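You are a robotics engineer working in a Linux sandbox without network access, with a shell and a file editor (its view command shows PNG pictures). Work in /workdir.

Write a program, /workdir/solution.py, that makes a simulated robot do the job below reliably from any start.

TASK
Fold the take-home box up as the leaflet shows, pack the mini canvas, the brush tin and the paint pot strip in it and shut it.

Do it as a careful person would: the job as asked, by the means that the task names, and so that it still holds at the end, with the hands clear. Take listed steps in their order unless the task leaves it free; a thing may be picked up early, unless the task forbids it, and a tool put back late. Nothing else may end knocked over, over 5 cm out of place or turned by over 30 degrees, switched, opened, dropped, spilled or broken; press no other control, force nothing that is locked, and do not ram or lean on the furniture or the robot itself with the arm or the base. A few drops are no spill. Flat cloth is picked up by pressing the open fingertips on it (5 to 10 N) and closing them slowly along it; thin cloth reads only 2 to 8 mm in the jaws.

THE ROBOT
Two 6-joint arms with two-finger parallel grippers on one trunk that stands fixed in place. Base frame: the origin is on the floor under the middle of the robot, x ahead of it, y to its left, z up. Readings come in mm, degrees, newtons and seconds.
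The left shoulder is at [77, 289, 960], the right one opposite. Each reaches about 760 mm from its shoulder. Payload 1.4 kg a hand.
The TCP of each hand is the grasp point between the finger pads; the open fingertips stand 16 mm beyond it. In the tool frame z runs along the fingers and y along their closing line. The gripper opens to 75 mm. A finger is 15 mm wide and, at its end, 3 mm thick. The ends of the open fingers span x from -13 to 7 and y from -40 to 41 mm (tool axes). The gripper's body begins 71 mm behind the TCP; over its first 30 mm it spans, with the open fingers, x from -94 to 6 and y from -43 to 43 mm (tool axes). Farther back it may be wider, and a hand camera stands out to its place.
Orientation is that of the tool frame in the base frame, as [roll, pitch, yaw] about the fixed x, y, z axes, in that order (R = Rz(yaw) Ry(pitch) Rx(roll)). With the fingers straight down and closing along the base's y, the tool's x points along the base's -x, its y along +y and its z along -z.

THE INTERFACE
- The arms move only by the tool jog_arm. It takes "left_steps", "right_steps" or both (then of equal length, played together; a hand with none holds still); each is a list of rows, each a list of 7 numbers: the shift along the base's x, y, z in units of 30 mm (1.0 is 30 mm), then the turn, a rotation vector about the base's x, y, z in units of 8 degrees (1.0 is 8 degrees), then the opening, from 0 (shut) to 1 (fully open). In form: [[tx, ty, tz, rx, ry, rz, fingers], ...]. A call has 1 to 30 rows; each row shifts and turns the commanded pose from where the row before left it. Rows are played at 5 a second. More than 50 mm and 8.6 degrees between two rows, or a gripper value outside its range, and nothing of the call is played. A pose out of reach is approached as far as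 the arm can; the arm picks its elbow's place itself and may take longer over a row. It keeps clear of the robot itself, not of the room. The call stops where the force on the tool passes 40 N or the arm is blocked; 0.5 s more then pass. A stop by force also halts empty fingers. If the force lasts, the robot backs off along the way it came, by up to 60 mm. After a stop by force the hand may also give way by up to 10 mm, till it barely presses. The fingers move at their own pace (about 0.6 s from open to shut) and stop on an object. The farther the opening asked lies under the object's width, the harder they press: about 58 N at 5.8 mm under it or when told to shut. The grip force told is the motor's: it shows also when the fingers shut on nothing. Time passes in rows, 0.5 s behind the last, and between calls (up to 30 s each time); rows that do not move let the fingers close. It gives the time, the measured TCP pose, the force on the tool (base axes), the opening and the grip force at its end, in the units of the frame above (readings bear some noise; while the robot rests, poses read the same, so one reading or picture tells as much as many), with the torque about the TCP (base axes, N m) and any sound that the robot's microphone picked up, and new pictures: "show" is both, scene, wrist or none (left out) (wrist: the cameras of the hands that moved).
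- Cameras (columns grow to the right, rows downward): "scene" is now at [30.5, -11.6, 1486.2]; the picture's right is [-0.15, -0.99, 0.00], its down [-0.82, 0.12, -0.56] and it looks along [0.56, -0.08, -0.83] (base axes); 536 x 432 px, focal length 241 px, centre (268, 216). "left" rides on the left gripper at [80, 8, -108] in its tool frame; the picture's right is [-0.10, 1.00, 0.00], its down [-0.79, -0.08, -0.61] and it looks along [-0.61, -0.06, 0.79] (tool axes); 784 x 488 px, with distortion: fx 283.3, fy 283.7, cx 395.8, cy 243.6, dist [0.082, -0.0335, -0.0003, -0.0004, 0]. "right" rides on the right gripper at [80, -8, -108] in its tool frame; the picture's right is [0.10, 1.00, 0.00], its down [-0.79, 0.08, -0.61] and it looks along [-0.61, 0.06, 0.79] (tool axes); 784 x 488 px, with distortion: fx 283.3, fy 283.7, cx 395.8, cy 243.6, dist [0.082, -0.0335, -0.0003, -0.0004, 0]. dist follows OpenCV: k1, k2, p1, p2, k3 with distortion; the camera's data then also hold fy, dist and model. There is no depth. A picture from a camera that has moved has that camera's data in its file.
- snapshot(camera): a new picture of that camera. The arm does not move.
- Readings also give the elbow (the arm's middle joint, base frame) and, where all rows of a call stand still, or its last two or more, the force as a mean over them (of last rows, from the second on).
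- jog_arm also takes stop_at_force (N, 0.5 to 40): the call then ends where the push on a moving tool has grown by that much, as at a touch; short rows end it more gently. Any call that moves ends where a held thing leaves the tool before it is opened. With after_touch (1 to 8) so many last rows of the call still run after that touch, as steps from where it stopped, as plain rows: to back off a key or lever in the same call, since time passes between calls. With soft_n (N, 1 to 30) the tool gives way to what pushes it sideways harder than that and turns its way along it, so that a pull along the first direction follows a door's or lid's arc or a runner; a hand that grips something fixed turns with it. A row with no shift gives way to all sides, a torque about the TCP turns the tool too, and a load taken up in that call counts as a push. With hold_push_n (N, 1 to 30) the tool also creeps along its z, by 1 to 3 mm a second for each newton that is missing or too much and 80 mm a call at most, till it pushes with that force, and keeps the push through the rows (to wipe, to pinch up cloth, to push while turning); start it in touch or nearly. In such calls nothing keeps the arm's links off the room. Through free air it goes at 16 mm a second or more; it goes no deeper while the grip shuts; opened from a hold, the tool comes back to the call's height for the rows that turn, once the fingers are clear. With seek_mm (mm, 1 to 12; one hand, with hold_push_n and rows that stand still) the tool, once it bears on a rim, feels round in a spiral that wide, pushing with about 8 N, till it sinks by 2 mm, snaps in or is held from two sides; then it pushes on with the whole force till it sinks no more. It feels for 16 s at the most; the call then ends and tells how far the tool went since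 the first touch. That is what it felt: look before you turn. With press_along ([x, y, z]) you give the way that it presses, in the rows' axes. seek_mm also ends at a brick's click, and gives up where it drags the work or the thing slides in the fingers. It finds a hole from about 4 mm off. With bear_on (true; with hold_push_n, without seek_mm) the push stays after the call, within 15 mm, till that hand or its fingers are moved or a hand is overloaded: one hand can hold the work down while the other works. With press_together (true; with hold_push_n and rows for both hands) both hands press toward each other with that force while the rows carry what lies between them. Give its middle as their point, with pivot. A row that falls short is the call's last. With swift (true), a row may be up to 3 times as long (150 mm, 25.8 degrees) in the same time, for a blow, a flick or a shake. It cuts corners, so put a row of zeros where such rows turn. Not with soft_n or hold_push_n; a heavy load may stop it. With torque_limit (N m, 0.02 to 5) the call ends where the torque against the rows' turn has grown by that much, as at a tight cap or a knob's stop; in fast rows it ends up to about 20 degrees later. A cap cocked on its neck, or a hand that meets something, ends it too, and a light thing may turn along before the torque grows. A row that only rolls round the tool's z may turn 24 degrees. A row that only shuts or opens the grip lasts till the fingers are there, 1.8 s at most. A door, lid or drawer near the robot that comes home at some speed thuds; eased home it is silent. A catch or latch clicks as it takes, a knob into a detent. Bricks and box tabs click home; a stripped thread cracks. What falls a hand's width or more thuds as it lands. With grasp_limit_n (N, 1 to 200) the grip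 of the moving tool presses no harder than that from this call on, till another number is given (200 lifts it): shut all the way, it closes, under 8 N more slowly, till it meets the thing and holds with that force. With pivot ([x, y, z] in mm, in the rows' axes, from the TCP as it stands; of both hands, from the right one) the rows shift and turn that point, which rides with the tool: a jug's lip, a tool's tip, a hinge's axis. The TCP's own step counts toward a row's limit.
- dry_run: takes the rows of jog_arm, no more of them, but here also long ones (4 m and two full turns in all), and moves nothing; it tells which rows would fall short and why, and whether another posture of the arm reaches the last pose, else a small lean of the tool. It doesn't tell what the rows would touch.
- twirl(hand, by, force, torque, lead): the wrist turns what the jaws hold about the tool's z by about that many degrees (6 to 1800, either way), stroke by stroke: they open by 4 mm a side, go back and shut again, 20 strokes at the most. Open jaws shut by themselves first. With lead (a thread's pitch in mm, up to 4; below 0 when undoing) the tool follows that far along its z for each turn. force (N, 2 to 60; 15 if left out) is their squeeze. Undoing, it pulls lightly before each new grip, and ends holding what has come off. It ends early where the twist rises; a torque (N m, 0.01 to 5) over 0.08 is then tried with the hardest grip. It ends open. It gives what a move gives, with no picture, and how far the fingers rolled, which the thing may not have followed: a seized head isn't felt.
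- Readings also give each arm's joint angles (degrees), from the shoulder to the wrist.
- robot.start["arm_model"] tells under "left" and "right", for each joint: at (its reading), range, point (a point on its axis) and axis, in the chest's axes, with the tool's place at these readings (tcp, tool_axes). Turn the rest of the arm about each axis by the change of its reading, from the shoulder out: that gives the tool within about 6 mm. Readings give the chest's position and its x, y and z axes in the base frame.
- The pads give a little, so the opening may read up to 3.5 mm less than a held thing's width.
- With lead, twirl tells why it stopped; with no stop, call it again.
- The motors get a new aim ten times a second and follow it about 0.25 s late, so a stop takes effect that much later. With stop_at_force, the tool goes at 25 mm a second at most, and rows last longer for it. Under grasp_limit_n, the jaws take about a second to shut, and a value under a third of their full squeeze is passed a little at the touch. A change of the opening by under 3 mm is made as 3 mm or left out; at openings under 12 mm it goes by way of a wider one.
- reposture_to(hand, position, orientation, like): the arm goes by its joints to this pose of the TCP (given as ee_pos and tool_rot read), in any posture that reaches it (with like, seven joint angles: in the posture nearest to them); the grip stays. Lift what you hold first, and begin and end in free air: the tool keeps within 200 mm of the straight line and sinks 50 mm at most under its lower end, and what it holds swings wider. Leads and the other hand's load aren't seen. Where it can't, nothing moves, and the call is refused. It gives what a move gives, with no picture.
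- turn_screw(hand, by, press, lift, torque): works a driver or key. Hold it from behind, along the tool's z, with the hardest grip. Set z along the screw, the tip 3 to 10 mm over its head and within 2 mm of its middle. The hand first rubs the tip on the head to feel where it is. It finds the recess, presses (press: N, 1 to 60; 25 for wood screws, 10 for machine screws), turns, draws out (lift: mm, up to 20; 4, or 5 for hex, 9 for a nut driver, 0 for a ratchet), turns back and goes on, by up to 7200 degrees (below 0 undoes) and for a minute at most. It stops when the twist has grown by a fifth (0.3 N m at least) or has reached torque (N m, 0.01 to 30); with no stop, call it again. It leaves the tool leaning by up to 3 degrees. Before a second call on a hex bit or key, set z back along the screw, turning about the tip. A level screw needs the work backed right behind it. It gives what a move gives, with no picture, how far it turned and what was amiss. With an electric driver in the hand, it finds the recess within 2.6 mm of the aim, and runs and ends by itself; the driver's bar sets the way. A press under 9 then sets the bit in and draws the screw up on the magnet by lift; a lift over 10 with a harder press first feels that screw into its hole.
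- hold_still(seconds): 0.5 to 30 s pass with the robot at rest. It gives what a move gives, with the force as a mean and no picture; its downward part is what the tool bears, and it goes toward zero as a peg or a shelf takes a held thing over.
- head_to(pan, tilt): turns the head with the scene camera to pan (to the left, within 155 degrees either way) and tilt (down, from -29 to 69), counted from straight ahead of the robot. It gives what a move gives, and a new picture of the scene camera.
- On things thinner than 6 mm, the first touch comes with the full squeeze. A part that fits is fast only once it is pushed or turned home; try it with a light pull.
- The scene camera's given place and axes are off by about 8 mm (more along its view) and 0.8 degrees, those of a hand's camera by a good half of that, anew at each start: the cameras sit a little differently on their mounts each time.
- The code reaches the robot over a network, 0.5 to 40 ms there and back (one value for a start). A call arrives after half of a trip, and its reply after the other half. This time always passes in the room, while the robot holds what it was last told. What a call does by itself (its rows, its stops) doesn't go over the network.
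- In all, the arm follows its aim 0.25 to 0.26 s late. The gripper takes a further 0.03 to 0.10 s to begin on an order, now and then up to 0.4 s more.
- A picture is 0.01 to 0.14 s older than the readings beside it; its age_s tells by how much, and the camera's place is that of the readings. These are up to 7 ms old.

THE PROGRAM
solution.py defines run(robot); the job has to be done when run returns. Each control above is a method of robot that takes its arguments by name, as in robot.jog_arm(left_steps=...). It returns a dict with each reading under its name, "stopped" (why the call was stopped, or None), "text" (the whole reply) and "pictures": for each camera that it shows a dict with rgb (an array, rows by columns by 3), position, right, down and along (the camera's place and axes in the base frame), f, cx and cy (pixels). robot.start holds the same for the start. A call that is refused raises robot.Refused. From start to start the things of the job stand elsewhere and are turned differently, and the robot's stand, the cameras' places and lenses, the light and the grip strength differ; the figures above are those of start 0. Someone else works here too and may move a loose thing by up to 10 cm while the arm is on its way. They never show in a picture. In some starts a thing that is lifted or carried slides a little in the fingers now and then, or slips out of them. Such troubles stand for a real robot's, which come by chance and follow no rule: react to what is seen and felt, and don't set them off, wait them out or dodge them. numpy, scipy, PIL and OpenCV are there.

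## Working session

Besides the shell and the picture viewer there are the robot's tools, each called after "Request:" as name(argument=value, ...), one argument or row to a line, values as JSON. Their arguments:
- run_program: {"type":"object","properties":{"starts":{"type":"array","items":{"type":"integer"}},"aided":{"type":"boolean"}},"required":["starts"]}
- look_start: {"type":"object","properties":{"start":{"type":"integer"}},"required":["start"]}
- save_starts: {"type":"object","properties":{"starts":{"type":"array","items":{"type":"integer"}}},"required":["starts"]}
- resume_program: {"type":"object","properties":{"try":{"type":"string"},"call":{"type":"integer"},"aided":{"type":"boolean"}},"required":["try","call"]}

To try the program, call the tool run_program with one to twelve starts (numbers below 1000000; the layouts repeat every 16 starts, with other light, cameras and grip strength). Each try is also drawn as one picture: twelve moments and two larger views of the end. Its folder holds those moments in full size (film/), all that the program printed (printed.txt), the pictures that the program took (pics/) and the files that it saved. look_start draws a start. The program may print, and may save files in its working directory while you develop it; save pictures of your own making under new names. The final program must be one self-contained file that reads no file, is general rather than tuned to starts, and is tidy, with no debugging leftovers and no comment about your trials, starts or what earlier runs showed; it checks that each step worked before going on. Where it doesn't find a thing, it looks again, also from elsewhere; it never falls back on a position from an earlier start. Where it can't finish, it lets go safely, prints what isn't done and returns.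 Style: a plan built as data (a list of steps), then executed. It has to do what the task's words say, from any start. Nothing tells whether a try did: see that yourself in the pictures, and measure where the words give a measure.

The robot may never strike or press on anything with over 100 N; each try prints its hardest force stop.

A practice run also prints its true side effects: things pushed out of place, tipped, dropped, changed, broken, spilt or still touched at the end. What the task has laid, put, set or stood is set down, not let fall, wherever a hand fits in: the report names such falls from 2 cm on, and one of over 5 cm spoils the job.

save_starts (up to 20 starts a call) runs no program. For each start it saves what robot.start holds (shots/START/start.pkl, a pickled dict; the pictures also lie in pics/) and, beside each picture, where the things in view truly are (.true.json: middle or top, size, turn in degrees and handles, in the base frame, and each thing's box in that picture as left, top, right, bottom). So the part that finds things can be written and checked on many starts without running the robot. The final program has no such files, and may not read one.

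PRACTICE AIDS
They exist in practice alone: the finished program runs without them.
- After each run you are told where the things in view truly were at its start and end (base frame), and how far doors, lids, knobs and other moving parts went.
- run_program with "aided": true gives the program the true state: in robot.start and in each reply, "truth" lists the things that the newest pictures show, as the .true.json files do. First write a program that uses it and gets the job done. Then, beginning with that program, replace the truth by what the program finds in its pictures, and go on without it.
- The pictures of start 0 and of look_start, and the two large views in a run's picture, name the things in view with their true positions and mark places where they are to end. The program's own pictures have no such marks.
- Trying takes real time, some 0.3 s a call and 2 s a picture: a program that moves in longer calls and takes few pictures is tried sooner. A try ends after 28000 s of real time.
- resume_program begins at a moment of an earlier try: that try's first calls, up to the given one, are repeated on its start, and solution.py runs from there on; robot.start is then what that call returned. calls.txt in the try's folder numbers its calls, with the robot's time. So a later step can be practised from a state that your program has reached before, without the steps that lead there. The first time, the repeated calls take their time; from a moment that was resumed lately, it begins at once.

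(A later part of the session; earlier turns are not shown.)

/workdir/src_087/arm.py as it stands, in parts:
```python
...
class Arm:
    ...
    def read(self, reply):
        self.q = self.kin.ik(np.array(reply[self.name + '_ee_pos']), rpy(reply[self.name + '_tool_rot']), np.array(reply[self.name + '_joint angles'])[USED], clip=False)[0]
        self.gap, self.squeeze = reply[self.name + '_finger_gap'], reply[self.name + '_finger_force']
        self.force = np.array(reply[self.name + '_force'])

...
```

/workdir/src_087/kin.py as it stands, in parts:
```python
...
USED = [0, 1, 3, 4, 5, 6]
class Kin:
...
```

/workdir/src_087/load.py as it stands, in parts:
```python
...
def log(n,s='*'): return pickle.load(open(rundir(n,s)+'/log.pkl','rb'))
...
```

```bash
cd /workdir/src; python3 - <<'E'
exec(open('load.py').read())
K='left hand out of reach, approached as far as the arm can'
st=pickle.load(open('/workdir/shots/7/start.pkl','rb'))
print(Kin(st,'left').range.T)
for s,a,b in ((55,429,452),(49,588,640),(62,660,672)):
    L=log(90,s); print('##',s)
    for d in L:
        if a<=d['n']<=b and d['call']=='jog_arm' and 'left_steps' in d['kw']:
            A=d['arms']['left']
            print(d['n'],len(d['kw']['left_steps']),np.array(d['left_ee_pos']),np.array(d['left_joint angles'])[USED],'cmd',A['q_cmd'],d['left_finger_gap'],(d['stopped'] or '')[:14],str(d.get(K,''))[:150])
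import collections
C=collections.Counter()
for r in glob.glob('/workdir/runs/090_start*/log.pkl'):
    for d in pickle.load(open(r,'rb')):
        for k in d:
            if 'out of reach' in k: C[(r[-15:-8],k[:5])]+=1
print(C)
E
```

```text
[[-148.  -88.    2.  -88.    2. -118.]
 [ 173.  118.  175.   88.  178.  118.]]
## 55
430 11 [362.3 -82.7 766.7] [45.7 61.7 60.7 52.9 84.6 53.9] cmd [46.2 66.1 50.  62.2 88.8 53.4] 25.8  
432 4 [362.3 -80.6 767.9] [45.4 61.1 61.7 52.4 84.2 53.5] cmd [46.1 64.5 50.6 62.2 88.  53.3] 22.1 stopped in row 
434 5 [359.7 -80.6 767.7] [46.  63.4 57.1 57.  85.3 54. ] cmd [47.  68.  50.4 64.3 88.  54.7] 19.5  row 2 (row 2: the arm would meet the other arm; short by 4.0 mm and 3.0 degrees)
435 5 [359.3 -80.5 767.7] [46.  63.5 56.9 57.3 85.3 54.1] cmd [46.8 67.5 51.4 63.7 88.  53. ] 18.7  row 1 (row 1: the arm would meet the other arm; short by 13.0 mm and 4.0 degrees)
436 5 [359.3 -80.5 767.8] [46.  63.5 56.9 57.4 85.3 54.2] cmd [46.8 67.2 51.9 63.5 88.  52.9] 18.6  row 1 (row 1: the arm would meet the other arm; short by 12.0 mm and 4.0 degrees)
437 5 [359.2 -80.5 767.8] [46.  63.5 56.8 57.4 85.3 54.2] cmd [46.8 67.2 51.9 63.5 88.  52.9] 18.6  row 1 (row 1: the arm would meet the other arm; short by 12.0 mm and 4.0 degrees)
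439 7 [359.1 -80.5 767.8] [46.  63.6 56.8 57.5 85.3 54.3] cmd [46.6 62.3 51.4 64.6 87.7 52.9] 18.7  row 1 (row 1: the arm would meet the other arm; short by 12.0 mm and 4.0 degrees)
440 6 [359.1 -80.5 767.8] [46.  63.6 56.7 57.5 85.4 54.3] cmd [46.7 66.4 51.3 64.6 87.7 52.9] 18.7  row 1 (row 1: the arm would meet the other arm; short by 12.0 mm and 5.0 degrees)
441 14 [359.  -80.5 767.8] [46.  63.6 56.7 57.5 85.4 54.3] cmd [46.8 74.2 55.4 59.  93.3 52.8] 18.6  row 1 (row 1: the arm would meet the other arm; short by 23.0 mm and 4.0 degrees)
443 7 [359.  -80.5 767.8] [46.  63.6 56.7 57.6 85.4 54.3] cmd [46.6 62.3 51.4 64.6 87.7 52.9] 18.6  row 1 (row 1: the arm would meet the other arm; short by 11.0 mm and 4.0 degrees)
444 6 [358.9 -80.5 767.8] [46.  63.6 56.7 57.6 85.4 54.4] cmd [46.6 66.4 51.3 64.6 87.7 52.9] 18.6  row 1 (row 1: the arm would meet the other arm; short by 12.0 mm and 5.0 degrees)
445 14 [358.9 -80.6 767.8] [46.  63.6 56.7 57.6 85.4 54.4] cmd [46.8 74.2 55.4 59.  93.3 52.8] 18.6  row 1 (row 1: the arm would meet the other arm; short by 24.0 mm and 4.0 degrees)
447 7 [358.8 -80.6 767.8] [46.1 63.6 56.6 57.6 85.4 54.4] cmd [46.4 62.3 51.4 64.6 87.7 52.9] 18.6  row 1 (row 1: the arm would meet the other arm; short by 12.0 mm and 4.0 degrees)
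448 6 [358.8 -80.6 767.7] [46.1 63.6 56.6 57.7 85.4 54.4] cmd [46.3 66.4 51.3 64.6 87.7 52.9] 18.6  row 1 (row 1: the arm would meet the other arm; short by 12.0 mm and 5.0 degrees)
449 14 [358.8 -80.6 767.7] [46.1 63.7 56.6 57.7 85.4 54.4] cmd [46.6 74.2 55.4 59.  93.3 52.8] 18.6  row 1 (row 1: the arm would meet the other arm; short by 23.0 mm and 4.0 degrees)
451 7 [358.7 -80.6 767.7] [46.1 63.7 56.6 57.7 85.4 54.4] cmd [46.  62.3 51.4 64.6 87.7 52.9] 18.6  row 1 (row 1: the arm would meet the other arm; short by 12.0 mm and 3.0 degrees)
452 6 [358.7 -80.6 767.7] [46.1 63.7 56.6 57.7 85.4 54.4] cmd [46.  66.4 51.3 64.6 87.7 52.9] 18.4  row 1 (row 1: the arm would meet the other arm; short by 14.0 mm and 5.0 degrees)
## 49
588 11 [358.1 -92.5 768.5] [47.7 61.1 61.1 51.1 86.6 51.1] cmd [47.7 63.7 54.  57.1 90.4 50.7] 26.0  
590 4 [357.3 -91.  768.2] [47.6 60.7 62.  50.6 86.4 50.7] cmd [47.5 62.1 54.5 56.9 89.7 50.6] 20.8 stopped in row 
592 5 [355.2 -92.3 768. ] [48.  63.3 56.7 55.4 86.9 50.9] cmd [48.6 66.  54.  59.2 89.7 52. ] 19.6  
593 4 [359.3 -88.7 771.1] [47.5 61.7 59.1 53.7 87.2 50.7] cmd [47.2 61.2 56.4 55.9 89.7 50.3] 16.0  
594 4 [359.5 -88.2 771.1] [47.4 61.6 59.2 53.6 87.2 50.6] cmd [47.2 60.9 56.9 55.6 89.7 50.3] 15.6  
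595 4 [359.8 -87.9 771.2] [47.4 61.6 59.3 53.6 87.2 50.5] cmd [47.2 60.9 56.9 55.6 89.7 50.3] 14.8  
597 6 [357.4 -84.1 773.6] [47.3 61.5 58.9 55.2 87.4 50.5] cmd [47.2 60.1 54.9 59.5 89.4 50.3] 15.2  
598 6 [357.1 -82.7 776.3] [47.3 61.5 58.3 56.3 87.6 50.4] cmd [47.2 60.1 54.9 59.5 89.4 50.3] 15.2  
599 16 [358.6 -85.7 767.3] [47.5 62.5 58.4 54.6 87.6 50.5] cmd [47.5 72.5 60.5 52.9 94.2 50.2] 15.2  row 4 (row 4: the arm would meet the other arm; short by 9.0 mm and 1.0 degrees)
601 6 [358.6 -85.7 767.2] [47.5 62.5 58.4 54.6 87.6 50.5] cmd [48.2 60.1 54.9 59.5 89.5 51.5] 14.8  row 1 (row 1: the arm would meet the other arm; short by 11.0 mm and 4.0 degrees)
602 6 [356.1 -86.2 769.7] [47.9 62.3 58.2 55.3 88.2 50.9] cmd [48.4 60.1 54.9 59.5 89.5 51.8] 14.4  
603 15 [355.9 -87.2 767.6] [48.  62.5 58.2 55.  88.3 50.9] cmd [48.4 72.5 60.5 52.9 94.3 51.5] 14.4  row 2 (row 2: the arm would meet the other arm; short by 27.0 mm and 2.0 degrees)
605 6 [355.9 -87.2 767.5] [48.1 62.5 58.2 55.  88.5 51.1] cmd [47.2 60.1 54.9 59.5 89.5 50.3] 14.8  row 1 (row 1: the arm would meet the other arm; short by 17.0 mm and 3.0 degrees)
606 6 [357.4 -84.2 767.7] [47.8 63.6 56.  57.3 88.8 51.1] cmd [47.2 63.3 54.9 59.5 89.5 50.3] 14.8  
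607 14 [357.5 -84.3 767.4] [47.8 63.7 56.  57.3 88.8 51.1] cmd [47.5 72.5 60.5 52.9 94.3 50.2] 14.8  row 1 (row 1: the arm would meet the other arm; short by 25.0 mm and 1.0 degrees)
609 6 [357.7 -81.  772. ] [47.7 63.4 55.5 58.7 89.3 50.9] cmd [47.4 60.1 54.9 59.5 87.4 50.3] 14.8  
610 6 [357.4 -79.7 773.7] [47.7 63.4 55.1 59.5 89.5 50.9] cmd [47.4 60.1 54.9 59.5 87.4 50.3] 13.6  
611 16 [358.1 -81.2 767.2] [47.7 64.1 55.1 58.5 89.5 50.9] cmd [47.7 72.5 60.5 52.9 92.2 50.2] 14.0  row 2 (row 2: the arm would meet the other arm; short by 14.0 mm and 1.0 degrees)
613 6 [357.3 -71.2 754.6] [47.6 65.3 55.6 58.7 91.1 50.7] cmd [47.7 64.2 55.  58.6 89.5 50.9] 34.0  
614 3 [361.5 -66.4 802.7] [46.9 60.8 53.1 65.4 91.1 50.1] cmd [47.  58.  48.1 69.4 89.5 50.3] 34.0  
617 2 [358.6 -59.6 841.1] [46.6 60.4 45.6 75.7 91.3 49.8] cmd [46.9 62.  38.2 79.6 89.5 50.2] 34.0  
618 17 [285.3 419.2 899.2] [-22.8   3.8 119.   52.7  92.2 -21.6] cmd [-22.3   0.2 115.5  60.   87.9 -21.4] 75.2  
625 17 [365.5 -52.7 807.4] [ 38.8  33.6 126.  -32.3  53.1 -28.5] cmd [ 39.8  32.4 119.5 -22.   48.2 -30.1] 75.2  
627 5 [365.4 -55.  787.4] [ 38.8  38.2 126.2 -38.2  52.4 -28.6] cmd [ 39.9  36.2 120.2 -26.6  49.9 -30.1] 75.2  
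628 4 [367.2 -56.2 800.5] [ 38.9  35.9 126.1 -36.3  52.3 -29.2] cmd [ 40.2  32.7 118.8 -23.7  48.3 -30.9] 75.2  
629 4 [366.  -58.5 808.2] [ 39.2  34.6 126.1 -35.3  52.3 -29.5] cmd [ 40.6  31.7 117.9 -22.9  47.6 -31.3] 75.2  
630 4 [364.8 -58.6 807.8] [ 39.2  34.5 126.1 -35.   52.1 -29.6] cmd [ 40.7  31.6 117.7 -22.7  47.5 -31.3] 75.2  
631 4 [356.6 -53.1 780.5] [ 39.3  38.5 127.  -37.8  52.1 -29.5] cmd [ 40.8  37.2 120.2 -27.4  48.2 -30.6] 75.2  
633 5 [340.2 -38.1 752.3] [ 39.7  40.4 128.1 -34.7  53.5 -30.1] cmd [ 40.8  41.2 122.8 -17.1  52.5 -30.5] 74.8  
635 4 [340.2 -38.1 752.3] [ 39.7  40.4 128.1 -34.7  53.5 -30.1] cmd [ 40.8  41.2 122.8 -17.1  52.5 -30.5] 74.8  
637 9 [348.1 -47.3 763.7] [ 39.8  40.1 127.7 -37.6  53.2 -29.8] cmd [ 40.8  37.2 120.2 -27.4  48.2 -30.6] 75.2  
638 2 [372.3 -61.9 830.7] [ 39.   31.4 125.3 -33.1  52.1 -30. ] cmd [ 39.2  29.1 117.3 -19.7  47.4 -31.3] 75.2  
639 2 [372.4 -54.  865.8] [ 38.1  24.4 125.1 -25.2  51.8 -30.1] cmd [ 38.5  23.3 115.4 -11.9  47.4 -31.4] 75.2  
640 18 [275.7 420.3 908.4] [-23.    2.3 118.6  55.6  93.5 -21.9] cmd [-22.3  -0.6 113.   63.9  90.  -19.8] 75.2  
## 62
660 11 [382.4 -25.9 767.9] [39.9 54.6 73.8 45.9 85.6 43.8] cmd [40.4 56.  67.3 52.5 90.9 44.2] 27.2  
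662 4 [383.1 -23.  770.6] [39.6 54.  74.4 45.9 85.7 43.7] cmd [40.3 54.7 67.5 52.6 90.2 44.1] 20.3  
663 4 [384.5 -21.1 776.3] [39.2 52.8 75.3 45.5 85.4 43.4] cmd [40.1 54.3 68.2 52.3 90.2 43.9] 17.5 stopped in row 
665 5 [381.1 -23.3 775.2] [41.1 55.5 69.8 51.5 89.4 44.8] cmd [42.2 58.6 67.  54.4 90.2 46.3] 13.1  row 2 (row 2: the arm would meet the other arm; short by 3.0 mm and 1.0 degrees)
666 5 [381.1 -21.3 775. ] [40.8 56.9 67.3 54.3 89.3 45.9] cmd [39.9 58.4 67.3 54.3 87.3 46.2] 8.8  row 2 (row 2: the arm would meet the other arm; short by 5.0 mm and 1.0 degrees)
667 5 [382.5 -20.6 774.5] [40.6 57.1 67.2 54.1 89.2 45.7] cmd [39.9 58.4 69.3 51.8 87.3 43.7] 8.6  row 2 (row 2: the arm would meet the other arm; short by 5.0 mm and 1.0 degrees)
669 8 [381.1 -22.3 771.4] [40.4 57.5 67.2 53.8 88.  45.6] cmd [39.9 52.9 66.8 55.3 87.  46.1] 14.0  row 1 (row 1: the arm would meet the other arm; short by 12.0 mm and 2.0 degrees)
670 6 [379.6 -23.9 773.6] [40.5 56.5 68.8 52.5 87.6 45.6] cmd [40.9 52.9 68.8 52.8 87.  46.2] 12.1  
671 15 [379.  -23.7 771.5] [40.5 56.7 68.9 52.4 87.5 45.6] cmd [41.3 65.2 72.6 48.1 91.9 45.9] 12.1  row 1 (row 1: the arm would meet the other arm; short by 15.0 mm and 2.0 degrees)
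Counter({('start55', 'left '): 30, ('start50', 'left '): 11, ('start62', 'left '): 10, ('start49', 'left '): 10, ('start52', 'left '): 5, ('start52', 'right'): 3, ('start58', 'left '): 2, ('start53', 'left '): 1})
```

```bash
cd /workdir/runs; for f in 090_start{49,52,53,55,58}/log.txt 084_start*/log.txt 083_start*/log.txt 082_start*/log.txt; do if grep -q "heard: click" $f; then echo "## $f"; grep -B3 -A1 -m1 "heard: click" $f | grep -v "aim\|unexpl\|out of reach" | cut -c1-135; fi; done; cat */log.txt | grep "^   !" | sed 's/^   ! [0-9]* //; s/row [0-9]*//' | cut -c1-75 | sort | uniq -c | sort -rn | head -14
```

```text
## 090_start49/log.txt
662 hold r 22,23,0 e=4,3,-3/1,-1,-0 F=1,0,25 g=0.0/39 
   ! 689  heard: click, click
692 up l 21,-110,31 e=3,-12,-15/-2,-2,-0 F=1,1,1 g=0.0/39 top=81
## 090_start52/log.txt
544 look [409,343,256|89,78,84%] off=2.5,-1.3,0.3 fearN:84/90 fearF:97/90 top:51/76 inner:125/102 fearN=90 top=76
553 bear 0 l 1,-75,57 e=1,2,4/1,1,-1 F=1,-1,2 g=74.8/0 sideF=89 top=78 inner=101
   ! 554  heard: click, click
555 bear 14 l 0,-76,56 e=0,1,3/1,-0,-0 F=0,1,15 g=74.6/0 top=80 inner=99
## 090_start53/log.txt
509 ironed l 24,-89,17 e=0,0,0/0,0,0 F=-5,2,7 g=9.2/14 sideF=88 top=75 inner=106 box=363,-155,732,183,0
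520 look [414,361,192|90,83,73%] off=0.7,-0.8,-0.5 sideF:84/88 top:51/75 inner:126/104 inner=104 box=367,-155,732,183,0
   ! 524  heard: click, click
534 look [401,322|91,83%] off=0.7,-1.1,-0.6 top:90/81 inner:90/98 top=81 inner=98 box=374,-154,731,182,0
## 090_start55/log.txt
577 ironed l 20,-89,23 e=0,0,0/0,0,0 F=1,-3,0 g=9.1/15 box=376,-145,733,186,1
588 look [408,392,242|86,87,83%] off=0.5,-2.2,0.9 fearN:97/90 fearF:98/90 top:50/80 inner:132/100 inner=100 back=-0
   ! 596  heard: click, click
597 bear 0 l -2,-73,53 e=-2,4,-1/1,0,-0 F=2,-2,6 g=75.0/0 sideF=89 top=81 inner=98 box=376,-143,731,186,0
## 090_start58/log.txt
421 ironed l 22,-90,11 e=0,0,0/0,0,0 F=1,-2,6 g=9.2/10 top=76 inner=104 box=380,-156,732,180,0
432 look [404,372,222|92,80,79%] off=2.6,-0.2,0.4 fearF:86/90 bearF:97/93 top:51/76 inner:125/102 inner=102
   ! 436  heard: click, click
446 look [395,323|92,80%] off=2.8,-0.9,-0.2 bearF:98/93 top:90/81 inner:90/98 sideF=89 top=81 inner=98 box=381,-152,731,180,0
## 084_start32/log.txt
595 curl 108 l 19,-69,18 e=1,3,-21/-1,1,-0 F=3,-1,4 g=47.3/1 inner=32
597 low l 17,-78,11 e=-1,3,-8/0,0,-0 F=-4,5,1 g=25.8/8 fearN=90 front=90 top=97 inner=62
603 shut l 16,-86,13 e=-2,2,-6/0,1,0 F=-5,5,-2 g=8.7/28 sideN=88 top=70 inner=110
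   ! 606  heard: click, click
607 ironed l 16,-87,21 e=-2,1,8/0,1,-0 F=1,0,26 g=9.1/22 top=80 inner=100
## 084_start33/log.txt
520 ironed l 14,-87,15 e=0,0,0/0,0,0 F=0,1,10 g=14.9/9 inner=96
531 look [391,365,224|91,82,82%] off=-0.1,-2.3,0.2 fearN:84/90 fearF:84/90 top:51/78 inner:125/102 wingF:7/0 top=78 inner=102
   ! 539  heard: click, click
540 bear 0 l 3,-84,29 e=4,-7,-25/2,3,1 F=-1,-0,0 g=74.7/0 top=80 inner=99 box=378,-176,731,185,0
## 084_start37/log.txt
413 ironed l 21,-90,3 e=0,0,0/0,0,0 F=-3,2,3 g=8.7/30 top=78 inner=102
424 look [387,344,221|88,77,79%] off=-0.1,-0.7,-0.3 fearN:85/90 top:51/78 inner:124/101 
   ! 428  heard: click, click
438 look [391,314|87,79%] off=0.7,-0.1,-0.8 top:90/81 inner:90/98 sideF=89 top=81 inner=98 box=390,-153,732,182,0
## 084_start38/log.txt
459 ironed l 24,-90,7 e=0,0,0/0,0,0 F=-1,-1,5 g=9.1/11 sideF=90 top=76 inner=104 box=387,-155,732,182,0
470 look [413,336,223|90,77,78%] off=0.9,-1.6,0.2 fearN:82/90 fearF:79/90 bearF:98/94 top:51/76 inner:124/103 inner=103
   ! 474  heard: click, click
484 look [396,293|87,76%] off=1.1,-1.7,0.5 bearF:99/94 top:90/81 inner:90/98 sideF=89 top=81 inner=98 box=389,-154,731,182,0
## 084_start39/log.txt
530 look [421,325,225|90,74,78%] off=1.0,-3.0,1.0 fearN:82/90 fearF:97/90 top:51/74 inner:125/104 sideF=88 top=74 inner=104 back=-0 box
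539 bear 0 l 1,-74,55 e=1,3,2/0,0,-0 F=-1,-0,2 g=74.8/0 top=78 inner=101
   ! 540  heard: click, click
541 bear 14 l 1,-73,53 e=1,4,0/1,-0,-0 F=2,-3,18 g=74.8/0 fearN=91 top=83 inner=96
## 082_start12/log.txt
598 curl 160 l 19,-82,3 e=-0,0,-0/0,-0,-0 F=-1,1,-0 g=23.8/7 top=88 inner=76
600 low l 18,-83,17 e=-0,-2,-1/-1,0,-0 F=2,-1,-2 g=24.1/2 top=90 inner=70
607 shut l 17,-89,18 e=-1,-1,-2/1,-0,0 F=1,-1,0 g=8.7/27 top=72 inner=108
   ! 609  heard: click, click
609 ironed l 20,-89,1 e=2,-1,-11/0,-1,-0 F=0,-1,27 g=9.2/8 top=83 inner=98
## 082_start2/log.txt
490 curl 160 l 16,-80,14 e=-2,2,-11/-0,1,0 F=-3,7,-2 g=24.2/2 
493 low l 17,-80,15 e=-1,1,-3/0,0,0 F=-2,3,-1 g=27.4/0 inner=62
500 shut l 16,-86,16 e=-2,1,-4/0,0,0 F=-5,6,0 g=8.7/31 sideN=88 sideF=88 top=70 inner=110
   ! 502  heard: click, click
502 ironed l 17,-86,3 e=-1,2,-9/0,0,0 F=-1,1,22 g=9.2/9 top=83 inner=97 box=412,-148,731,184,0
## 082_start3/log.txt
432 curl 160 l 17,-81,15 e=-0,2,-11/-1,1,0 F=-1,6,-2 g=24.2/3 
434 low l 17,-80,14 e=-1,1,-4/-0,1,0 F=-3,3,1 g=27.3/1 inner=63
441 shut l 18,-86,17 e=-0,1,-3/0,0,0 F=-4,7,-4 g=8.8/26 sideN=88 sideF=88 top=72 inner=108
   ! 443  heard: click, click
443 ironed l 19,-87,1 e=1,1,-11/-0,0,0 F=-1,4,20 g=9.2/10 top=82 inner=98
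## 082_start9/log.txt
704 eased l 18,-86,1 e=-0,0,0/0,0,0 F=1,-0,1 g=13.9/0 inner=102 box=387,-174,731,183,0
715 look [369,359,245|86,80,78%] off=2.0,-0.6,0.2 fearF:86/90 bearF:99/95 top:51/78 inner:124/102 
   ! 722  heard: click, click
723 bear l -1,-75,57 e=-1,2,3/2,-0,0 F=-1,1,15 g=74.8/0 top=81 inner=98
     88  left hand out of reach, approached as far as the arm can: ro
     75 stopped in  (right hand): the force on the tool passed its limit 
     68 stopped in  (right hand): the held thing left the tool; the comma
     53  right hand out of reach, approached as far as the arm can: r
     26 stopped in  (left hand): the arm was blocked (hand on something 
     23 stopped in  (left hand): the held thing left the tool; the comman
     20 stopped in  (right hand): the held thing left the tool; the comm
     20 stopped in  (left hand): the force on the tool passed its limit a
     19  heard: click, click
     16 stopped in  (right hand): the arm was blocked (hand on something 
     11 stopped in  (left hand): the arm was blocked (hand on something o
     10 stopped in  (right hand): the arm was blocked (hand on something
      8 stopped in  (right hand): the force on the tool passed its limit
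      6 stopped in  (right hand): the arm was blocked; the commanded pose
```

```bash
cd /workdir/src; python3 - <<'E'
exec(open('load.py').read())
K='left hand out of reach, approached as far as the arm can'
for s,a,b in ((55,430,452),(49,588,614)):
    L=log(90,s); print('##',s); t=0
    for d in L:
        if a<=d['n']<=b and d['call']=='jog_arm':
            rows=d['kw'].get('left_steps') or d['kw']['right_steps']
            k=d.get(K,''); r=int(k.split()[1])-1 if k else 0
            print(d['n'],'L' if 'left_steps' in d['kw'] else 'R',len(rows),f"dt={d['time_s']-t:.1f}", f'step {30*np.linalg.norm(rows[r][:3]):.1f}mm {8*np.linalg.norm(rows[r][3:6]):.1f}deg', k[-36:], np.array(d['right_ee_pos']), np.array(d['right_force']))
        t=d.get('time_s',t)
E
```

```text
## 55
430 L 11 dt=2.8 step 1.9mm 2.0deg  [ 481.1 -196.   782.5] [ 1.5 -0.9  2.9]
432 L 4 dt=2.8 step 11.3mm 1.3deg  [ 481.5 -196.5  782.8] [-0.7  0.2  2.2]
433 R 4 dt=1.3 step 14.9mm 1.0deg  [ 480.9 -196.1  783.1] [ 1.5 -0.2 -1. ]
434 L 5 dt=1.0 step 4.0mm 3.3deg rm; short by 4.0 mm and 3.0 degrees) [ 480.6 -196.   783.1] [ 1.5 -0.6 -0.1]
435 L 5 dt=1.3 step 13.0mm 4.0deg m; short by 13.0 mm and 4.0 degrees) [ 480.4 -195.9  783.1] [ 1.  -0.3  0.5]
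436 L 5 dt=0.7 step 13.0mm 3.9deg m; short by 12.0 mm and 4.0 degrees) [ 480.4 -196.   783.1] [ 0.7 -1.3  0.8]
437 L 5 dt=0.8 step 13.2mm 4.0deg m; short by 12.0 mm and 4.0 degrees) [ 480.3 -196.   783.1] [ 1.4 -0.2 -0.1]
439 L 7 dt=0.8 step 11.6mm 3.7deg m; short by 12.0 mm and 4.0 degrees) [ 480.3 -196.   783.1] [ 1.8 -0.3  0.1]
440 L 6 dt=0.7 step 11.7mm 5.5deg m; short by 12.0 mm and 5.0 degrees) [ 480.2 -195.9  783.1] [ 1.7 -0.3 -1.5]
441 L 14 dt=0.8 step 22.8mm 4.3deg m; short by 23.0 mm and 4.0 degrees) [ 480.2 -195.9  783.1] [ 1.5 -0.9 -0.7]
443 L 7 dt=0.8 step 11.6mm 3.6deg m; short by 11.0 mm and 4.0 degrees) [ 480.2 -195.9  783.1] [ 1.1 -1.4  0.3]
444 L 6 dt=0.7 step 11.7mm 5.3deg m; short by 12.0 mm and 5.0 degrees) [ 480.1 -195.9  783.1] [ 1.  -0.2 -0.5]
445 L 14 dt=0.9 step 23.0mm 4.2deg m; short by 24.0 mm and 4.0 degrees) [ 480.1 -195.9  783.1] [ 1.   0.6 -0.2]
447 L 7 dt=0.8 step 11.7mm 3.5deg m; short by 12.0 mm and 4.0 degrees) [ 480.  -195.9  783.1] [ 1.  -1.   0.4]
448 L 6 dt=0.7 step 12.4mm 5.2deg m; short by 12.0 mm and 5.0 degrees) [ 480.  -195.9  783.1] [ 1.1 -0.7  0.9]
449 L 14 dt=0.8 step 23.0mm 4.2deg m; short by 23.0 mm and 4.0 degrees) [ 480.  -195.9  783.1] [ 1.5 -0.1 -0.5]
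451 L 7 dt=0.8 step 12.0mm 3.4deg m; short by 12.0 mm and 3.0 degrees) [ 479.9 -195.9  783.1] [ 1.1 -0.1 -0.1]
452 L 6 dt=0.7 step 13.4mm 5.0deg m; short by 14.0 mm and 5.0 degrees) [ 479.9 -195.9  783.1] [ 1.4 -0.4  0.2]
## 49
588 L 11 dt=2.8 step 2.5mm 1.9deg  [ 467.  -203.2  771.9] [ 2.8 -0.4  3.3]
590 L 4 dt=2.0 step 11.9mm 1.5deg  [ 467.5 -203.2  772.1] [ 1.2 -0.6  1.3]
591 R 4 dt=1.3 step 12.6mm 1.8deg  [ 468.7 -205.3  776.6] [-2.7 -2.4 -0.1]
592 L 5 dt=1.6 step 15.0mm 4.6deg  [ 468.6 -204.4  776.1] [-3.  -0.3 -0.4]
593 L 4 dt=1.3 step 36.1mm 5.8deg  [ 468.6 -203.4  776.4] [-3.  -0.7  1. ]
594 L 4 dt=1.4 step 1.0mm 0.0deg  [ 468.7 -203.3  776.5] [-1.7 -2.1  0.2]
595 L 4 dt=1.3 step 0.0mm 0.0deg  [ 469.  -203.3  776.6] [-2.4 -2.6  1.3]
597 L 6 dt=1.9 step 30.3mm 3.4deg  [ 468.  -201.1  776.4] [-2.8 -0.3  0.9]
598 L 6 dt=1.7 step 0.0mm 0.0deg  [ 467.5 -199.8  777. ] [-2.1 -0.1  1.8]
599 L 16 dt=1.4 step 11.0mm 1.0deg rm; short by 9.0 mm and 1.0 degrees) [ 468.4 -201.8  776. ] [-1.5 -0.4 -1.3]
601 L 6 dt=0.8 step 12.3mm 3.8deg m; short by 11.0 mm and 4.0 degrees) [ 468.4 -201.9  775.8] [-2.1 -0.3  0.3]
602 L 6 dt=1.8 step 34.5mm 2.1deg  [ 468.4 -201.8  775.8] [-1.9  0.   0.7]
603 L 15 dt=1.0 step 28.8mm 2.1deg m; short by 27.0 mm and 2.0 degrees) [ 468.5 -201.7  775.8] [-1.5  0.6 -1.2]
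605 L 6 dt=0.8 step 15.9mm 3.4deg m; short by 17.0 mm and 3.0 degrees) [ 468.4 -201.8  775.5] [-1.9  0.7 -1.8]
606 L 6 dt=1.8 step 13.6mm 2.3deg  [ 468.5 -201.7  775.5] [-1.7  0.8 -0.9]
607 L 14 dt=0.7 step 29.9mm 1.1deg m; short by 25.0 mm and 1.0 degrees) [ 468.5 -201.7  775.5] [-2.4  1.  -0.8]
609 L 6 dt=1.9 step 24.9mm 4.2deg  [ 468.4 -199.4  775.8] [-2.2  1.5  0.1]
610 L 6 dt=1.9 step 0.0mm 0.0deg  [ 468.3 -197.8  776.1] [-1.6  0.8  1.2]
611 L 16 dt=1.0 step 27.0mm 1.9deg m; short by 14.0 mm and 1.0 degrees) [ 468.7 -200.2  775.6] [-1.5  1.7 -1.2]
613 L 6 dt=2.1 step 0.0mm 0.0deg  [ 468.4 -200.8  775.3] [-1.4 -0.1 -0.5]
614 L 3 dt=1.1 step 26.5mm 1.1deg  [ 467.5 -199.1  775.7] [-0.3 -0.7  1.9]
```

```bash
cd /workdir/src; python3 - <<'E'
exec(open('load.py').read())
for r in sorted(glob.glob('/workdir/runs/0[6-9]*_start*/log.pkl')):
    try: L=[d for d in pickle.load(open(r,'rb')) if 'left_force' in d]
    except Exception: continue
    for i,d in enumerate(L[1:-1],1):
        if d['stopped'] and d['call']=='jog_arm':
            o='right' if 'left_steps' in d['kw'] else 'left'
            if o+'_steps' in d['kw']: continue
            F=[np.array(L[k][o+'_force']) for k in (i-1,i,i+1)]
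            if np.linalg.norm(F[0])>7 or ('held' in d['stopped'] and o=='right' and np.linalg.norm(d['arms']['right']['load'][:3])>1):
                rows=np.array(L[i+1]['kw'].get(o+'_steps',[[0]*7]))
                print(r[14:25],d['n'],o,d['stopped'].split(': ')[1][:14],*F,'rows',(30*rows[:,:3]).sum(0),'mom',*[np.array(L[k][o+'_moment'])*10 for k in (i-1,i,i+1)])
E
```

```text
067_start3/ 417 left the force on t [-2.   2.4 11.9] [-0.9  0.7  2.9] [-1.7  0.3 10.8] rows [-17.6  43.7 -47.2] mom [-0.9 -0.6 -0.1] [ 1.1 -0.8 -0.2] [-0.9 -0.3  0.3]
067_start3/ 426 left the arm was bl [-2.2  0.3 11.2] [-0.3 -0.6  1.3] [-1.9  0.8  8.1] rows [-18.4  44.3 -46.7] mom [-0.3 -0.3  0.3] [ 1.4 -0.4 -0.7] [-1.6 -0.7 -1. ]
067_start3/ 434 left the arm was bl [-1.4 -0.8  9.9] [-0.9  0.1  0.7] [-1.2 -0.3 10.2] rows [-18.8  45.  -47. ] mom [-0.3 -0.2 -1.1] [ 1.2 -0.5 -0.6] [-1.2 -0.4 -1.3]
067_start3/ 442 left the arm was bl [-1.3 -0.2 11. ] [-0.7 -0.5  0.5] [0.7 0.2 9. ] rows [-19.   44.9 -46.7] mom [-0.6 -0.4 -1.3] [ 2.  -0.3 -0.6] [-0.6  0.2 -1.5]
067_start3/ 450 left the arm was bl [-0.3  0.2 12.5] [0.2 0.1 2.1] [-0.6 -0.4  8.6] rows [-18.7  45.  -46.8] mom [-0.9 -0.3 -1.3] [-0.8 -0.4 -0.4] [-0.7  0.3 -1.5]
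067_start3/ 458 left the arm was bl [-1.1  1.  12.4] [-1.   0.8  2.9] [-1.  -0.1 -0.1] rows [-18.8  45.5 -46.9] mom [-0.4 -0.2 -1.2] [ 0.8 -0.3 -1. ] [ 0.3 -0.3 -1. ]Traceback (most recent call last):
  File "<stdin>", line 10, in <module>
KeyError: 'load'
```

```bash
cd /workdir/src; python3 - <<'E'
exec(open('load.py').read())
for r in sorted(glob.glob('/workdir/runs/0[7-9]*_start*/log.pkl')):
    try: L=[d for d in pickle.load(open(r,'rb')) if 'left_force' in d]
    except Exception: continue
    for i,d in enumerate(L[1:-1],1):
        if d['stopped'] and d['call']=='jog_arm' and 'held' in d['stopped']:
            o='right' if 'left_steps' in d['kw'] else 'left'
            if o+'_steps' in d['kw']: continue
            F=[np.array(L[k][o+'_force']) for k in (i-1,i,i+1)]
            if np.linalg.norm(F[0])>7 or o=='right':
                rows=np.array(L[i+1]['kw'].get(o+'_steps',[[0]*7]))
                print(r[14:25],d['n'],o,*F,'rows',(30*rows[:,:3]).sum(0),'moved',np.array(L[i+1][o+'_ee_pos'])-L[i-1][o+'_ee_pos'])
E
```

```text
079_start14 517 right [-0.2 -0.6 26.1] [ 0.3 -2.7  7.1] [-0.5 -2.2 26. ] rows [-27.8 -32.1 -57.8] moved [-2.1 -0.3 -1.2]
079_start14 521 right [ 0.4 -1.6 27.2] [ 0.  -1.5  5.7] [ 0.2 -1.9 26.6] rows [-27.9 -32.5 -57.8] moved [1.3 0.8 0.8]
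079_start3/ 418 right [-0.4 -1.1 25.6] [ 1.  -1.4  7.1] [-0.9 -1.4 26.1] rows [-21.3 -29.5 -48.3] moved [-0.3 -0.3 -0.2]
079_start6/ 440 right [-1.2 -3.  27.5] [ 0.8 -2.3  5.5] [ 0.5 -3.8 25.9] rows [-20.4 -22.5 -48.9] moved [-0.4  0.5 -0.1]
080_start3/ 425 right [-0.7 -1.5 25.6] [ 0.3 -1.8  6.7] [-1.2 -1.4 26.7] rows [-21.1 -29.7 -48.4] moved [0.1 0.  0.1]
081_start6/ 432 right [-0.8 -2.2 27. ] [-0.5 -1.5  4.6] [-2.5 -5.3 27.5] rows [-20.5 -22.5 -48.9] moved [ 0.   0.5 -0.1]
082_start0/ 14 right [ 1.7 -1.3  0.9] [ 2.  -0.4  0.5] [1.  0.  0.3] rows [-0.3 -3.2  1.2] moved [0.  0.4 0. ]
082_start10 568 right [ 0.2  0.2 25.7] [ 0.9 -1.2  5.3] [-0.2  0.6 23.6] rows [-13.6 -32.2 -48.6] moved [-0.2 -0.3  0.4]
082_start10 931 right [-0.3 -2.7 25.8] [ 0.9 -2.3  5.9] [-1.1 -1.5 25.5] rows [-12.7 -25.7 -46.8] moved [-0.1  0.  -0.1]
082_start10 934 right [-1.5 -0.9 25.3] [ 0.8 -1.2  5.7] [-0.6 -1.7 24.1] rows [-13.  -25.5 -46.8] moved [0.2 0.2 0.4]
082_start10 945 right [-0.2 -1.5 25.4] [ 1.3 -1.3  6.3] [ 0.3 -1.3 23.6] rows [-13.  -25.3 -47. ] moved [-0.3 -0.1  0.1]
082_start12 596 right [-0.5 -0.9 25.6] [ 0.4 -1.1  5.2] [-0.8 -1.9 25.2] rows [ -8.3 -25.3 -42.6] moved [0.4 0.7 0. ]
082_start2/ 152 right [ 0.3 -0.3  3.8] [-0.7  0.2  1.8] [-0.3  0.5  3. ] rows [-0.7  0.8 -1.5] moved [ 2.7 -0.7  3.5]
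082_start3/ 571 right [0.7 0.8 1.9] [ 1.  -0.6  0.8] [0.2 0.9 1.7] rows [-3.4  0.2 -2.6] moved [ 5.2 -0.6  4.1]
082_start3/ 716 right [ 1.  -1.4  0.4] [1.1 0.5 0.6] [ 1.9 -0.9  0.8] rows [ 0.5 -1.2  1.8] moved [ 0.2  0.4 -0.1]
082_start5/ 37 right [ 1.9 -0.9  0.8] [0.6 0.3 0.2] [ 0.6 -1.5  0.9] rows [1.9 0.  1.8] moved [-0.2  0.  -0.1]
082_start5/ 469 right [ 0.  -2.9 28.7] [-0.4 -1.7  6.6] [ 0.4 -2.8 27.4] rows [-21.2 -24.7 -47.3] moved [-0.3  0.   0.1]
082_start5/ 643 right [-1.9  2.4 28. ] [-1.3 -0.7  7.7] [-2.2  2.3 25.7] rows [-17.  -32.8 -45.4] moved [ 0.  -0.2  0.3]
082_start9/ 437 right [2.2 1.4 4.6] [-0.3  1.2  2.4] [0.  0.6 0.9] rows [ 0.4 -0.1 -0.5] moved [-0.8  0.8  0.8]
083_start17 569 right [-0.2 -2.4 25.1] [ 0.5 -1.4  6.7] [ 1.3 -1.5 24.2] rows [-22.3 -23.9 -41.9] moved [-0.6  0.2  0. ]
083_start17 643 right [-2.1 -2.  26.8] [-0.6 -1.3  6.1] [ 0.1 -1.6 24.9] rows [-19.1 -26.5 -45.2] moved [-0.2  0.   0.1]
083_start19 665 right [ 1.  -2.5 27.5] [-0.5 -2.2  6.6] [-1.6 -2.7 27.8] rows [-21.9 -28.4 -49.9] moved [ 0.2 -0.1  0.1]
083_start19 673 right [-1.7 -2.8 28.7] [ 0.  -0.7  6.4] [-0.6 -2.6 27.3] rows [-22.  -28.5 -50.2] moved [-0.2  0.4  0.2]
083_start27 190 right [0.4 0.9 2.9] [ 0.2 -0.1  2.7] [-0.5 -0.8  0.5] rows [-0.1  0.1 -0.1] moved [ 0.2 -0.7  0.2]
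084_start32 147 right [-0.5  0.5  0.2] [-0.1 -0.4  2.7] [-0.7  0.1 -0.8] rows [ 0.4 -0.1  0.4] moved [ 0.9 -0.6  0.5]
084_start33 244 right [0.7 0.1 3.6] [-0.9 -0.4  2.9] [-1.9 -0.3  0.2] rows [ 0.2 -0.  -0.2] moved [-1.2  0.3  1.4]
084_start33 496 right [ 2.1 -0.2  4.1] [-0.6  0.1  1. ] [ 1.5 -1.3  2.3] rows [-3.2 -2.5 -5.2] moved [0.3 0.8 0.3]
084_start37 650 right [-0.6  0.9  3.8] [-1.3 -0.8  0.9] [ 0.4 -0.7 -0.6] rows [-0.1  0.3 -0.1] moved [ 0.4 -0.2  0.5]
084_start38 118 right [ 2.1 -0.6  0.2] [1.1 0.4 0.3] [0.7 0.  0.4] rows [-0.3 -0.  -0.5] moved [ 2.1 -0.3  3.7]
084_start39 674 right [ 1.7 -0.8  3.7] [ 0.9 -1.   2.5] [-0.4 -0.8  0.9] rows [ 0.9  0.4 -0.7] moved [-0.7 -0.1  0.7]
090_start49 590 right [ 2.8 -0.4  3.3] [ 1.2 -0.6  1.3] [-2.7 -2.4 -0.1] rows [-1.5 -0.7 -0.4] moved [ 1.7 -2.1  4.7]
090_start53 137 right [0.1 0.4 0.7] [ 0.4 -0.8  1.4] [-0.1 -0.1 -0.4] rows [ 0.  -0.2 -0.3] moved [0.1 0.1 0.3]
090_start55 432 right [ 1.5 -0.9  2.9] [-0.7  0.2  2.2] [ 1.5 -0.2 -1. ] rows [-5.6 -0.9  1.8] moved [-0.2 -0.1  0.6]
090_start58 514 right [-1.4 -0.6  2.5] [ 0.8 -0.3  0.9] [-0.3 -0.2 -0.6] rows [0.  0.1 0.2] moved [0.2 0.2 0.1]
090_start62 185 right [-0.2 -0.5  1.2] [ 0.6 -0.4  1.7] [-0.9 -0.7  1.7] rows [-1.  -0.7 -1.6] moved [ 4.1 -0.1  7.2]
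090_start62 224 right [0.8 1.5 1.7] [1.7 0.4 1.2] [0.1 0.7 0.4] rows [-0.8  0.1 -0.9] moved [2.8 0.4 4.3]
090_start62 663 right [4.4 1.1 2.5] [-0.7  1.2  0.8] [ 2.8 -0.5  2.2] rows [-8.9 -0.6 -5.9] moved [-0.1  0.2  0.1]
090_start62 752 right [ 1.  -0.8 24. ] [-0.1 -1.1  5.3] [ 1.1 -1.  25. ] rows [-32.6 -35.7 -59.3] moved [-1.6 -0.6 -0.8]
```

```bash
cd /workdir/runs; for s in 49 50 51 52 53 54 55 58 62; do echo "#### $s"; grep -n "TROUBLE\|poor\|tight\|lag \|sunk\|thud" 090_start$s/log.txt | cut -d: -f2- | cut -c1-90 | tr '\n' ';' | cut -c1-900; echo; done; for s in 50 62; do awk '/== find the hands/,/== lay the blank/' 090_start$s/log.txt | cut -c1-130; done
```

```text
#### 49
36 lag [11. -4.] ;37 lag [13. -6.] ;38 lag [12. -6.] ;110 poor aim [20|45%] r 0.0,-0.2,0.4,-0.6,-0.1,1.3 ;164 lag [-7. -6.  4. -7.] box=408,-159,732,186,0;165 lag [-7. -5.  3. -7.] ;166 lag [-6. -4.  3. -7.] ;199 TROUBLE the box is not where it was ;220 TROUBLE the box is not where it was ;235 lag [14. -0.] sideF=74 box=407,-162,731,185,0;236 lag [13.  0.] ;237 lag [12.  0.] ;246 poor aim [37|27%] r 0.2,-0.1,-0.2,-0.6,-0.6,1.4 ;260 TROUBLE the box is not where it was ;269 poor aim [101|50%] r -0.7,-0.3,-0.3,-1.5,0.9,-0.2 ;283 TROUBLE the box is not where it was ;298 lag [13.  2.] box=411,-162,731,184,0;299 lag [12.  3.] ;300 lag [11.  3.] ;309 poor aim [56|43%] r -0.6,-0.1,0.1,-0.7,0.5,-0.1 ;341 lag [14.  2.] box=390,-164,731,184,0;342 lag [13.  2.] ;343 lag [12.  2.] ;427 lag [6. 1.] box=392,-161,731,180,0;509 sunk [5.] fearF=80 front=0 top=9 inner=8 back=-0 box=378,-162,732,183,0;909 l

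#### 50
38 lag [12. -5.] ;39 lag [15. -7.] ;40 lag [ 9. -5.] ;90 lag [-6.  0.  3. -3.] box=418,-179,732,178,0;91 lag [-6. -0.  4. -3.] ;92 lag [-6.  0.  5. -1.] ;205 poor aim [33|24%] r -0.6,-0.7,0.1,-2.1,1.5,0.8 ;227 TROUBLE the box is not where it was ;248 TROUBLE the box is not where it was ;257 poor aim [7|5%] r -0.0,0.1,-0.1,-0.4,-0.0,0.1 ;270 TROUBLE the box is not where it was ;279 poor aim [7|5%] r -0.0,0.0,-0.0,-0.2,-0.1,0.1 ;310 TROUBLE the box is not where it was ;323 lag [1. 9.] sideF=70 box=443,-206,731,177,0;324 lag [1. 7.] ;325 lag [1. 7.] ;341 poor aim [39|22%] r 0.1,-0.1,0.1,0.5,0.8,0.2 ;436 lag [-6. -3.] box=411,-127,731,182,0;437 lag [-6. -3.] ;438 lag [-5. -4.] ;447 poor aim [117|43%] l 0.1,0.4,0.1,4.6,-0.1,-1.5 ;474 sunk [5.] sideF=76 fearF=81 front=0 top=8 inner=7 back=-0 lid=0 box=414,-133,732,182,0;627 poor aim [158|55%] l 0.3,0.2,0.6,0.9,0.4,0.4 ;

#### 51
50 lag [8. 5.] box=382,-143,731,177,0;51 lag [8. 5.] ;52 lag [7. 4.] ;248 lag [3. 1. 6. 2.] box=388,-147,732,179,0;249 lag [3. 1. 7. 2.] ;250 lag [3. 1. 6. 2.] ;632 lag [8. 6.] box=396,-176,731,180,0;633 lag [7. 6.] ;634 lag [7. 5.] ;671 lag [-7. -7.] bearF=92 box=378,-90,731,181,0;672 lag [-6. -7.] ;673 lag [-6. -7.] ;

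#### 52
50 poor aim [51|54%] l 0.2,-0.4,0.2,-1.1,2.1,-1.5 ;236 lag [-4. -6.] box=397,-170,731,184,0;237 lag [-4. -5.] ;238 lag [-3. -4.] ;317 sunk [7.] sideF=80 fearF=89 front=-0 top=10 inner=9 back=-0 box=390,-165,731,185,0;840 TROUBLE the right hand cannot reach [328. 162. 823.] [ 70.2  79.4  12.8  89.9 104.7 -9;

#### 53
51 lag [9. 3.] box=376,-166,731,183,0;52 lag [10.  3.] ;53 lag [10.  3.] ;161 lag [9. 2.] box=375,-168,731,184,0;162 lag [9. 2.] ;163 lag [9. 2.] ;298 sunk [6.] front=-0 top=11 inner=10 back=-0 box=373,-156,732,183,0;

#### 54
37 lag [-6. -2. 12.  4.] box=370,-157,732,175,0;38 lag [-6. -2. 12.  3.] ;39 lag [-6. -2. 11.  2.] ;287 lag [-8. -2.] front=0 box=367,-150,731,179,0;288 lag [-6. -3.] ;289 lag [-6. -3.] box=366,-148,731,179,0;323 sunk [4.] front=-0 top=10 inner=9 back=-0 box=366,-161,732,177,0;

#### 55
59 lag [ 6. -3. -2. -5.] box=383,-171,732,183,0;60 lag [ 7. -3. -3. -7.] ;61 lag [ 7. -3. -2. -6.] ;202 lag [10.  3.] box=380,-172,731,181,0;203 lag [10.  3.] ;204 lag [9. 3.] ;315 lag [-4. -5.] box=377,-150,731,184,0;316 lag [-3. -5.] ;317 lag [-3. -4.] ;350 sunk [6.] sideF=76 fearF=87 top=8 inner=7 back=-0 box=380,-161,732,185,0;

#### 58
14 lag [-9.  0.] box=374,-138,731,184,0;15 lag [-9.  1.] ;16 lag [-8.  0.] ;291 lag [-4. -3.] box=374,-150,731,181,0;292 lag [-3. -4.] ;

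#### 62
36 lag [12. -5.] ;37 lag [17. -7.] ;38 lag [17. -8.] ;52 lag [11. -2.] ;53 lag [14. -2.] ;54 lag [13. -1.] ;105 lag [15. -2.] box=425,-262,731,170,0;106 lag [15. -3.] ;107 lag [14. -2.] ;123 lag [-2. -6.  6. -3.] box=409,-236,732,181,0;124 lag [-1. -5.  8. -3.] ;125 lag [-1. -5.  7. -3.] ;202 lag [13.  0.] box=396,-238,731,183,0;203 lag [13.  1.] ;204 lag [12.  1.] ;332 lag [13.  2.] box=435,-238,731,181,0;333 lag [12.  2.] ;334 lag [11.  2.] ;479 sunk [6.] sideF=74 fearF=83 front=1 top=9 inner=8 back=-0 lid=0 box=409,-120,732,185,0;

== find the hands t=3
4 mount [  73.1   11.2 -110.2] was [  80.1    7.2 -107.1] 
5 aim [270|95%] l -0.8,-0.4,-1.2,4.0,8.7,-0.4 
6 mount [  78.1   -8.5 -109.2] was [  80.8   -8.8 -108.8] 
7 aim [219|96%] r 2.5,-2.6,0.4,-16.9,-21.5,2.0 
== make room t=7
10 sight mini canvas [-3.  3. -3.] 
10 carry left (0, 0, 0, 180) to [434. 197. 144.] at 450,164,141 true 454,171,738,141 
15 grip l 244,-280,4 e=0,0,-1/-0,0,-0 F=-1,1,4 g=49.4/22 
21 down l 273,-301,5 e=-1,1,-1/0,0,-0 F=-0,-1,5 g=49.4/22 
26 sight mini canvas [ 1. -1.  0.] 
26 left it at 435,196,144 true 438,202,738,144 
38 lag [12. -5.] 
39 lag [15. -7.] 
40 lag [ 9. -5.] 
48 sight paint pot strip [ 2.  5. -2.] 
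48 carry left (0, -15, 0, 180) to [434. 297. 131.] at 542,89,129 true 545,93,739,130 
53 grip l 125,-255,10 e=-2,1,3/-0,0,-0 F=4,1,2 g=22.9/22 
59 down l 318,-390,10 e=-0,1,3/-0,0,-0 F=0,-1,7 g=22.9/21 
64 sight paint pot strip [-2.  0. -1.] 
64 left it at 432,297,130 true 437,301,739,131 
CKPT 3 64 == lay the blank straight t=99
== find the hands t=3
4 mount [  79.5    7.2 -113.7] was [  80.5    8.2 -106.7] 
5 aim [182|99%] l 2.9,-0.4,3.2,-31.4,-29.0,26.4 
6 mount [  82.4   -9.1 -110.7] was [  81.4   -7.2 -109.5] 
7 aim [253|96%] r 2.2,-0.4,0.2,-3.8,-15.4,1.7 
== make room t=7
10 sight mini canvas [-3.  2. -1.] 
10 carry left (0, 0, 0, 0) to [494. 203.  90.] at 505,83,89 true 490,84,738,90 
15 grip l 117,-378,7 e=-1,-0,2/0,-0,-0 F=3,0,2 g=49.3/21 
21 down l 157,-491,9 e=0,1,3/0,0,-0 F=-0,-0,7 g=49.3/21 
26 sight mini canvas [1. 1. 0.] 
26 left it at 495,204,90 true 481,201,738,90 
36 lag [12. -5.] 
37 lag [17. -7.] 
38 lag [17. -8.] 
52 lag [11. -2.] 
53 lag [14. -2.] 
54 lag [13. -1.] 
62 sight brush tin [1. 7. 1.] 
62 carry left (-15, 0, 0, 180) to [414. 223.  99.] at 562,57,50 true 542,52,738,50 
67 grip l 57,-367,3 e=1,-1,-3/-0,-0,0 F=-2,2,2 g=35.8/26 
73 down l 234,-492,8 e=-4,0,2/0,1,0 F=0,-0,8 g=35.5/23 
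78 sight brush tin [  4. -10.   3.] 
78 left it at 418,213,102 true 404,211,738,102 
81 sight paint pot strip [-6.  0. -4.] 
81 carry left (0, -22, 0, 0) to [614. 193.   8.] at 480,-14,4 true 462,-16,739,4 
86 grip l 118,-276,8 e=-1,1,1/0,0,0 F=1,0,3 g=23.9/26 
92 down l 39,-510,7 e=3,0,-0/0,-0,-0 F=2,-1,5 g=23.9/26 
97 sight paint pot strip [-11.   0.   0.] 
97 left it at 612,194,8 true 596,186,739,8 
CKPT 3 97 == lay the blank straight t=163
```

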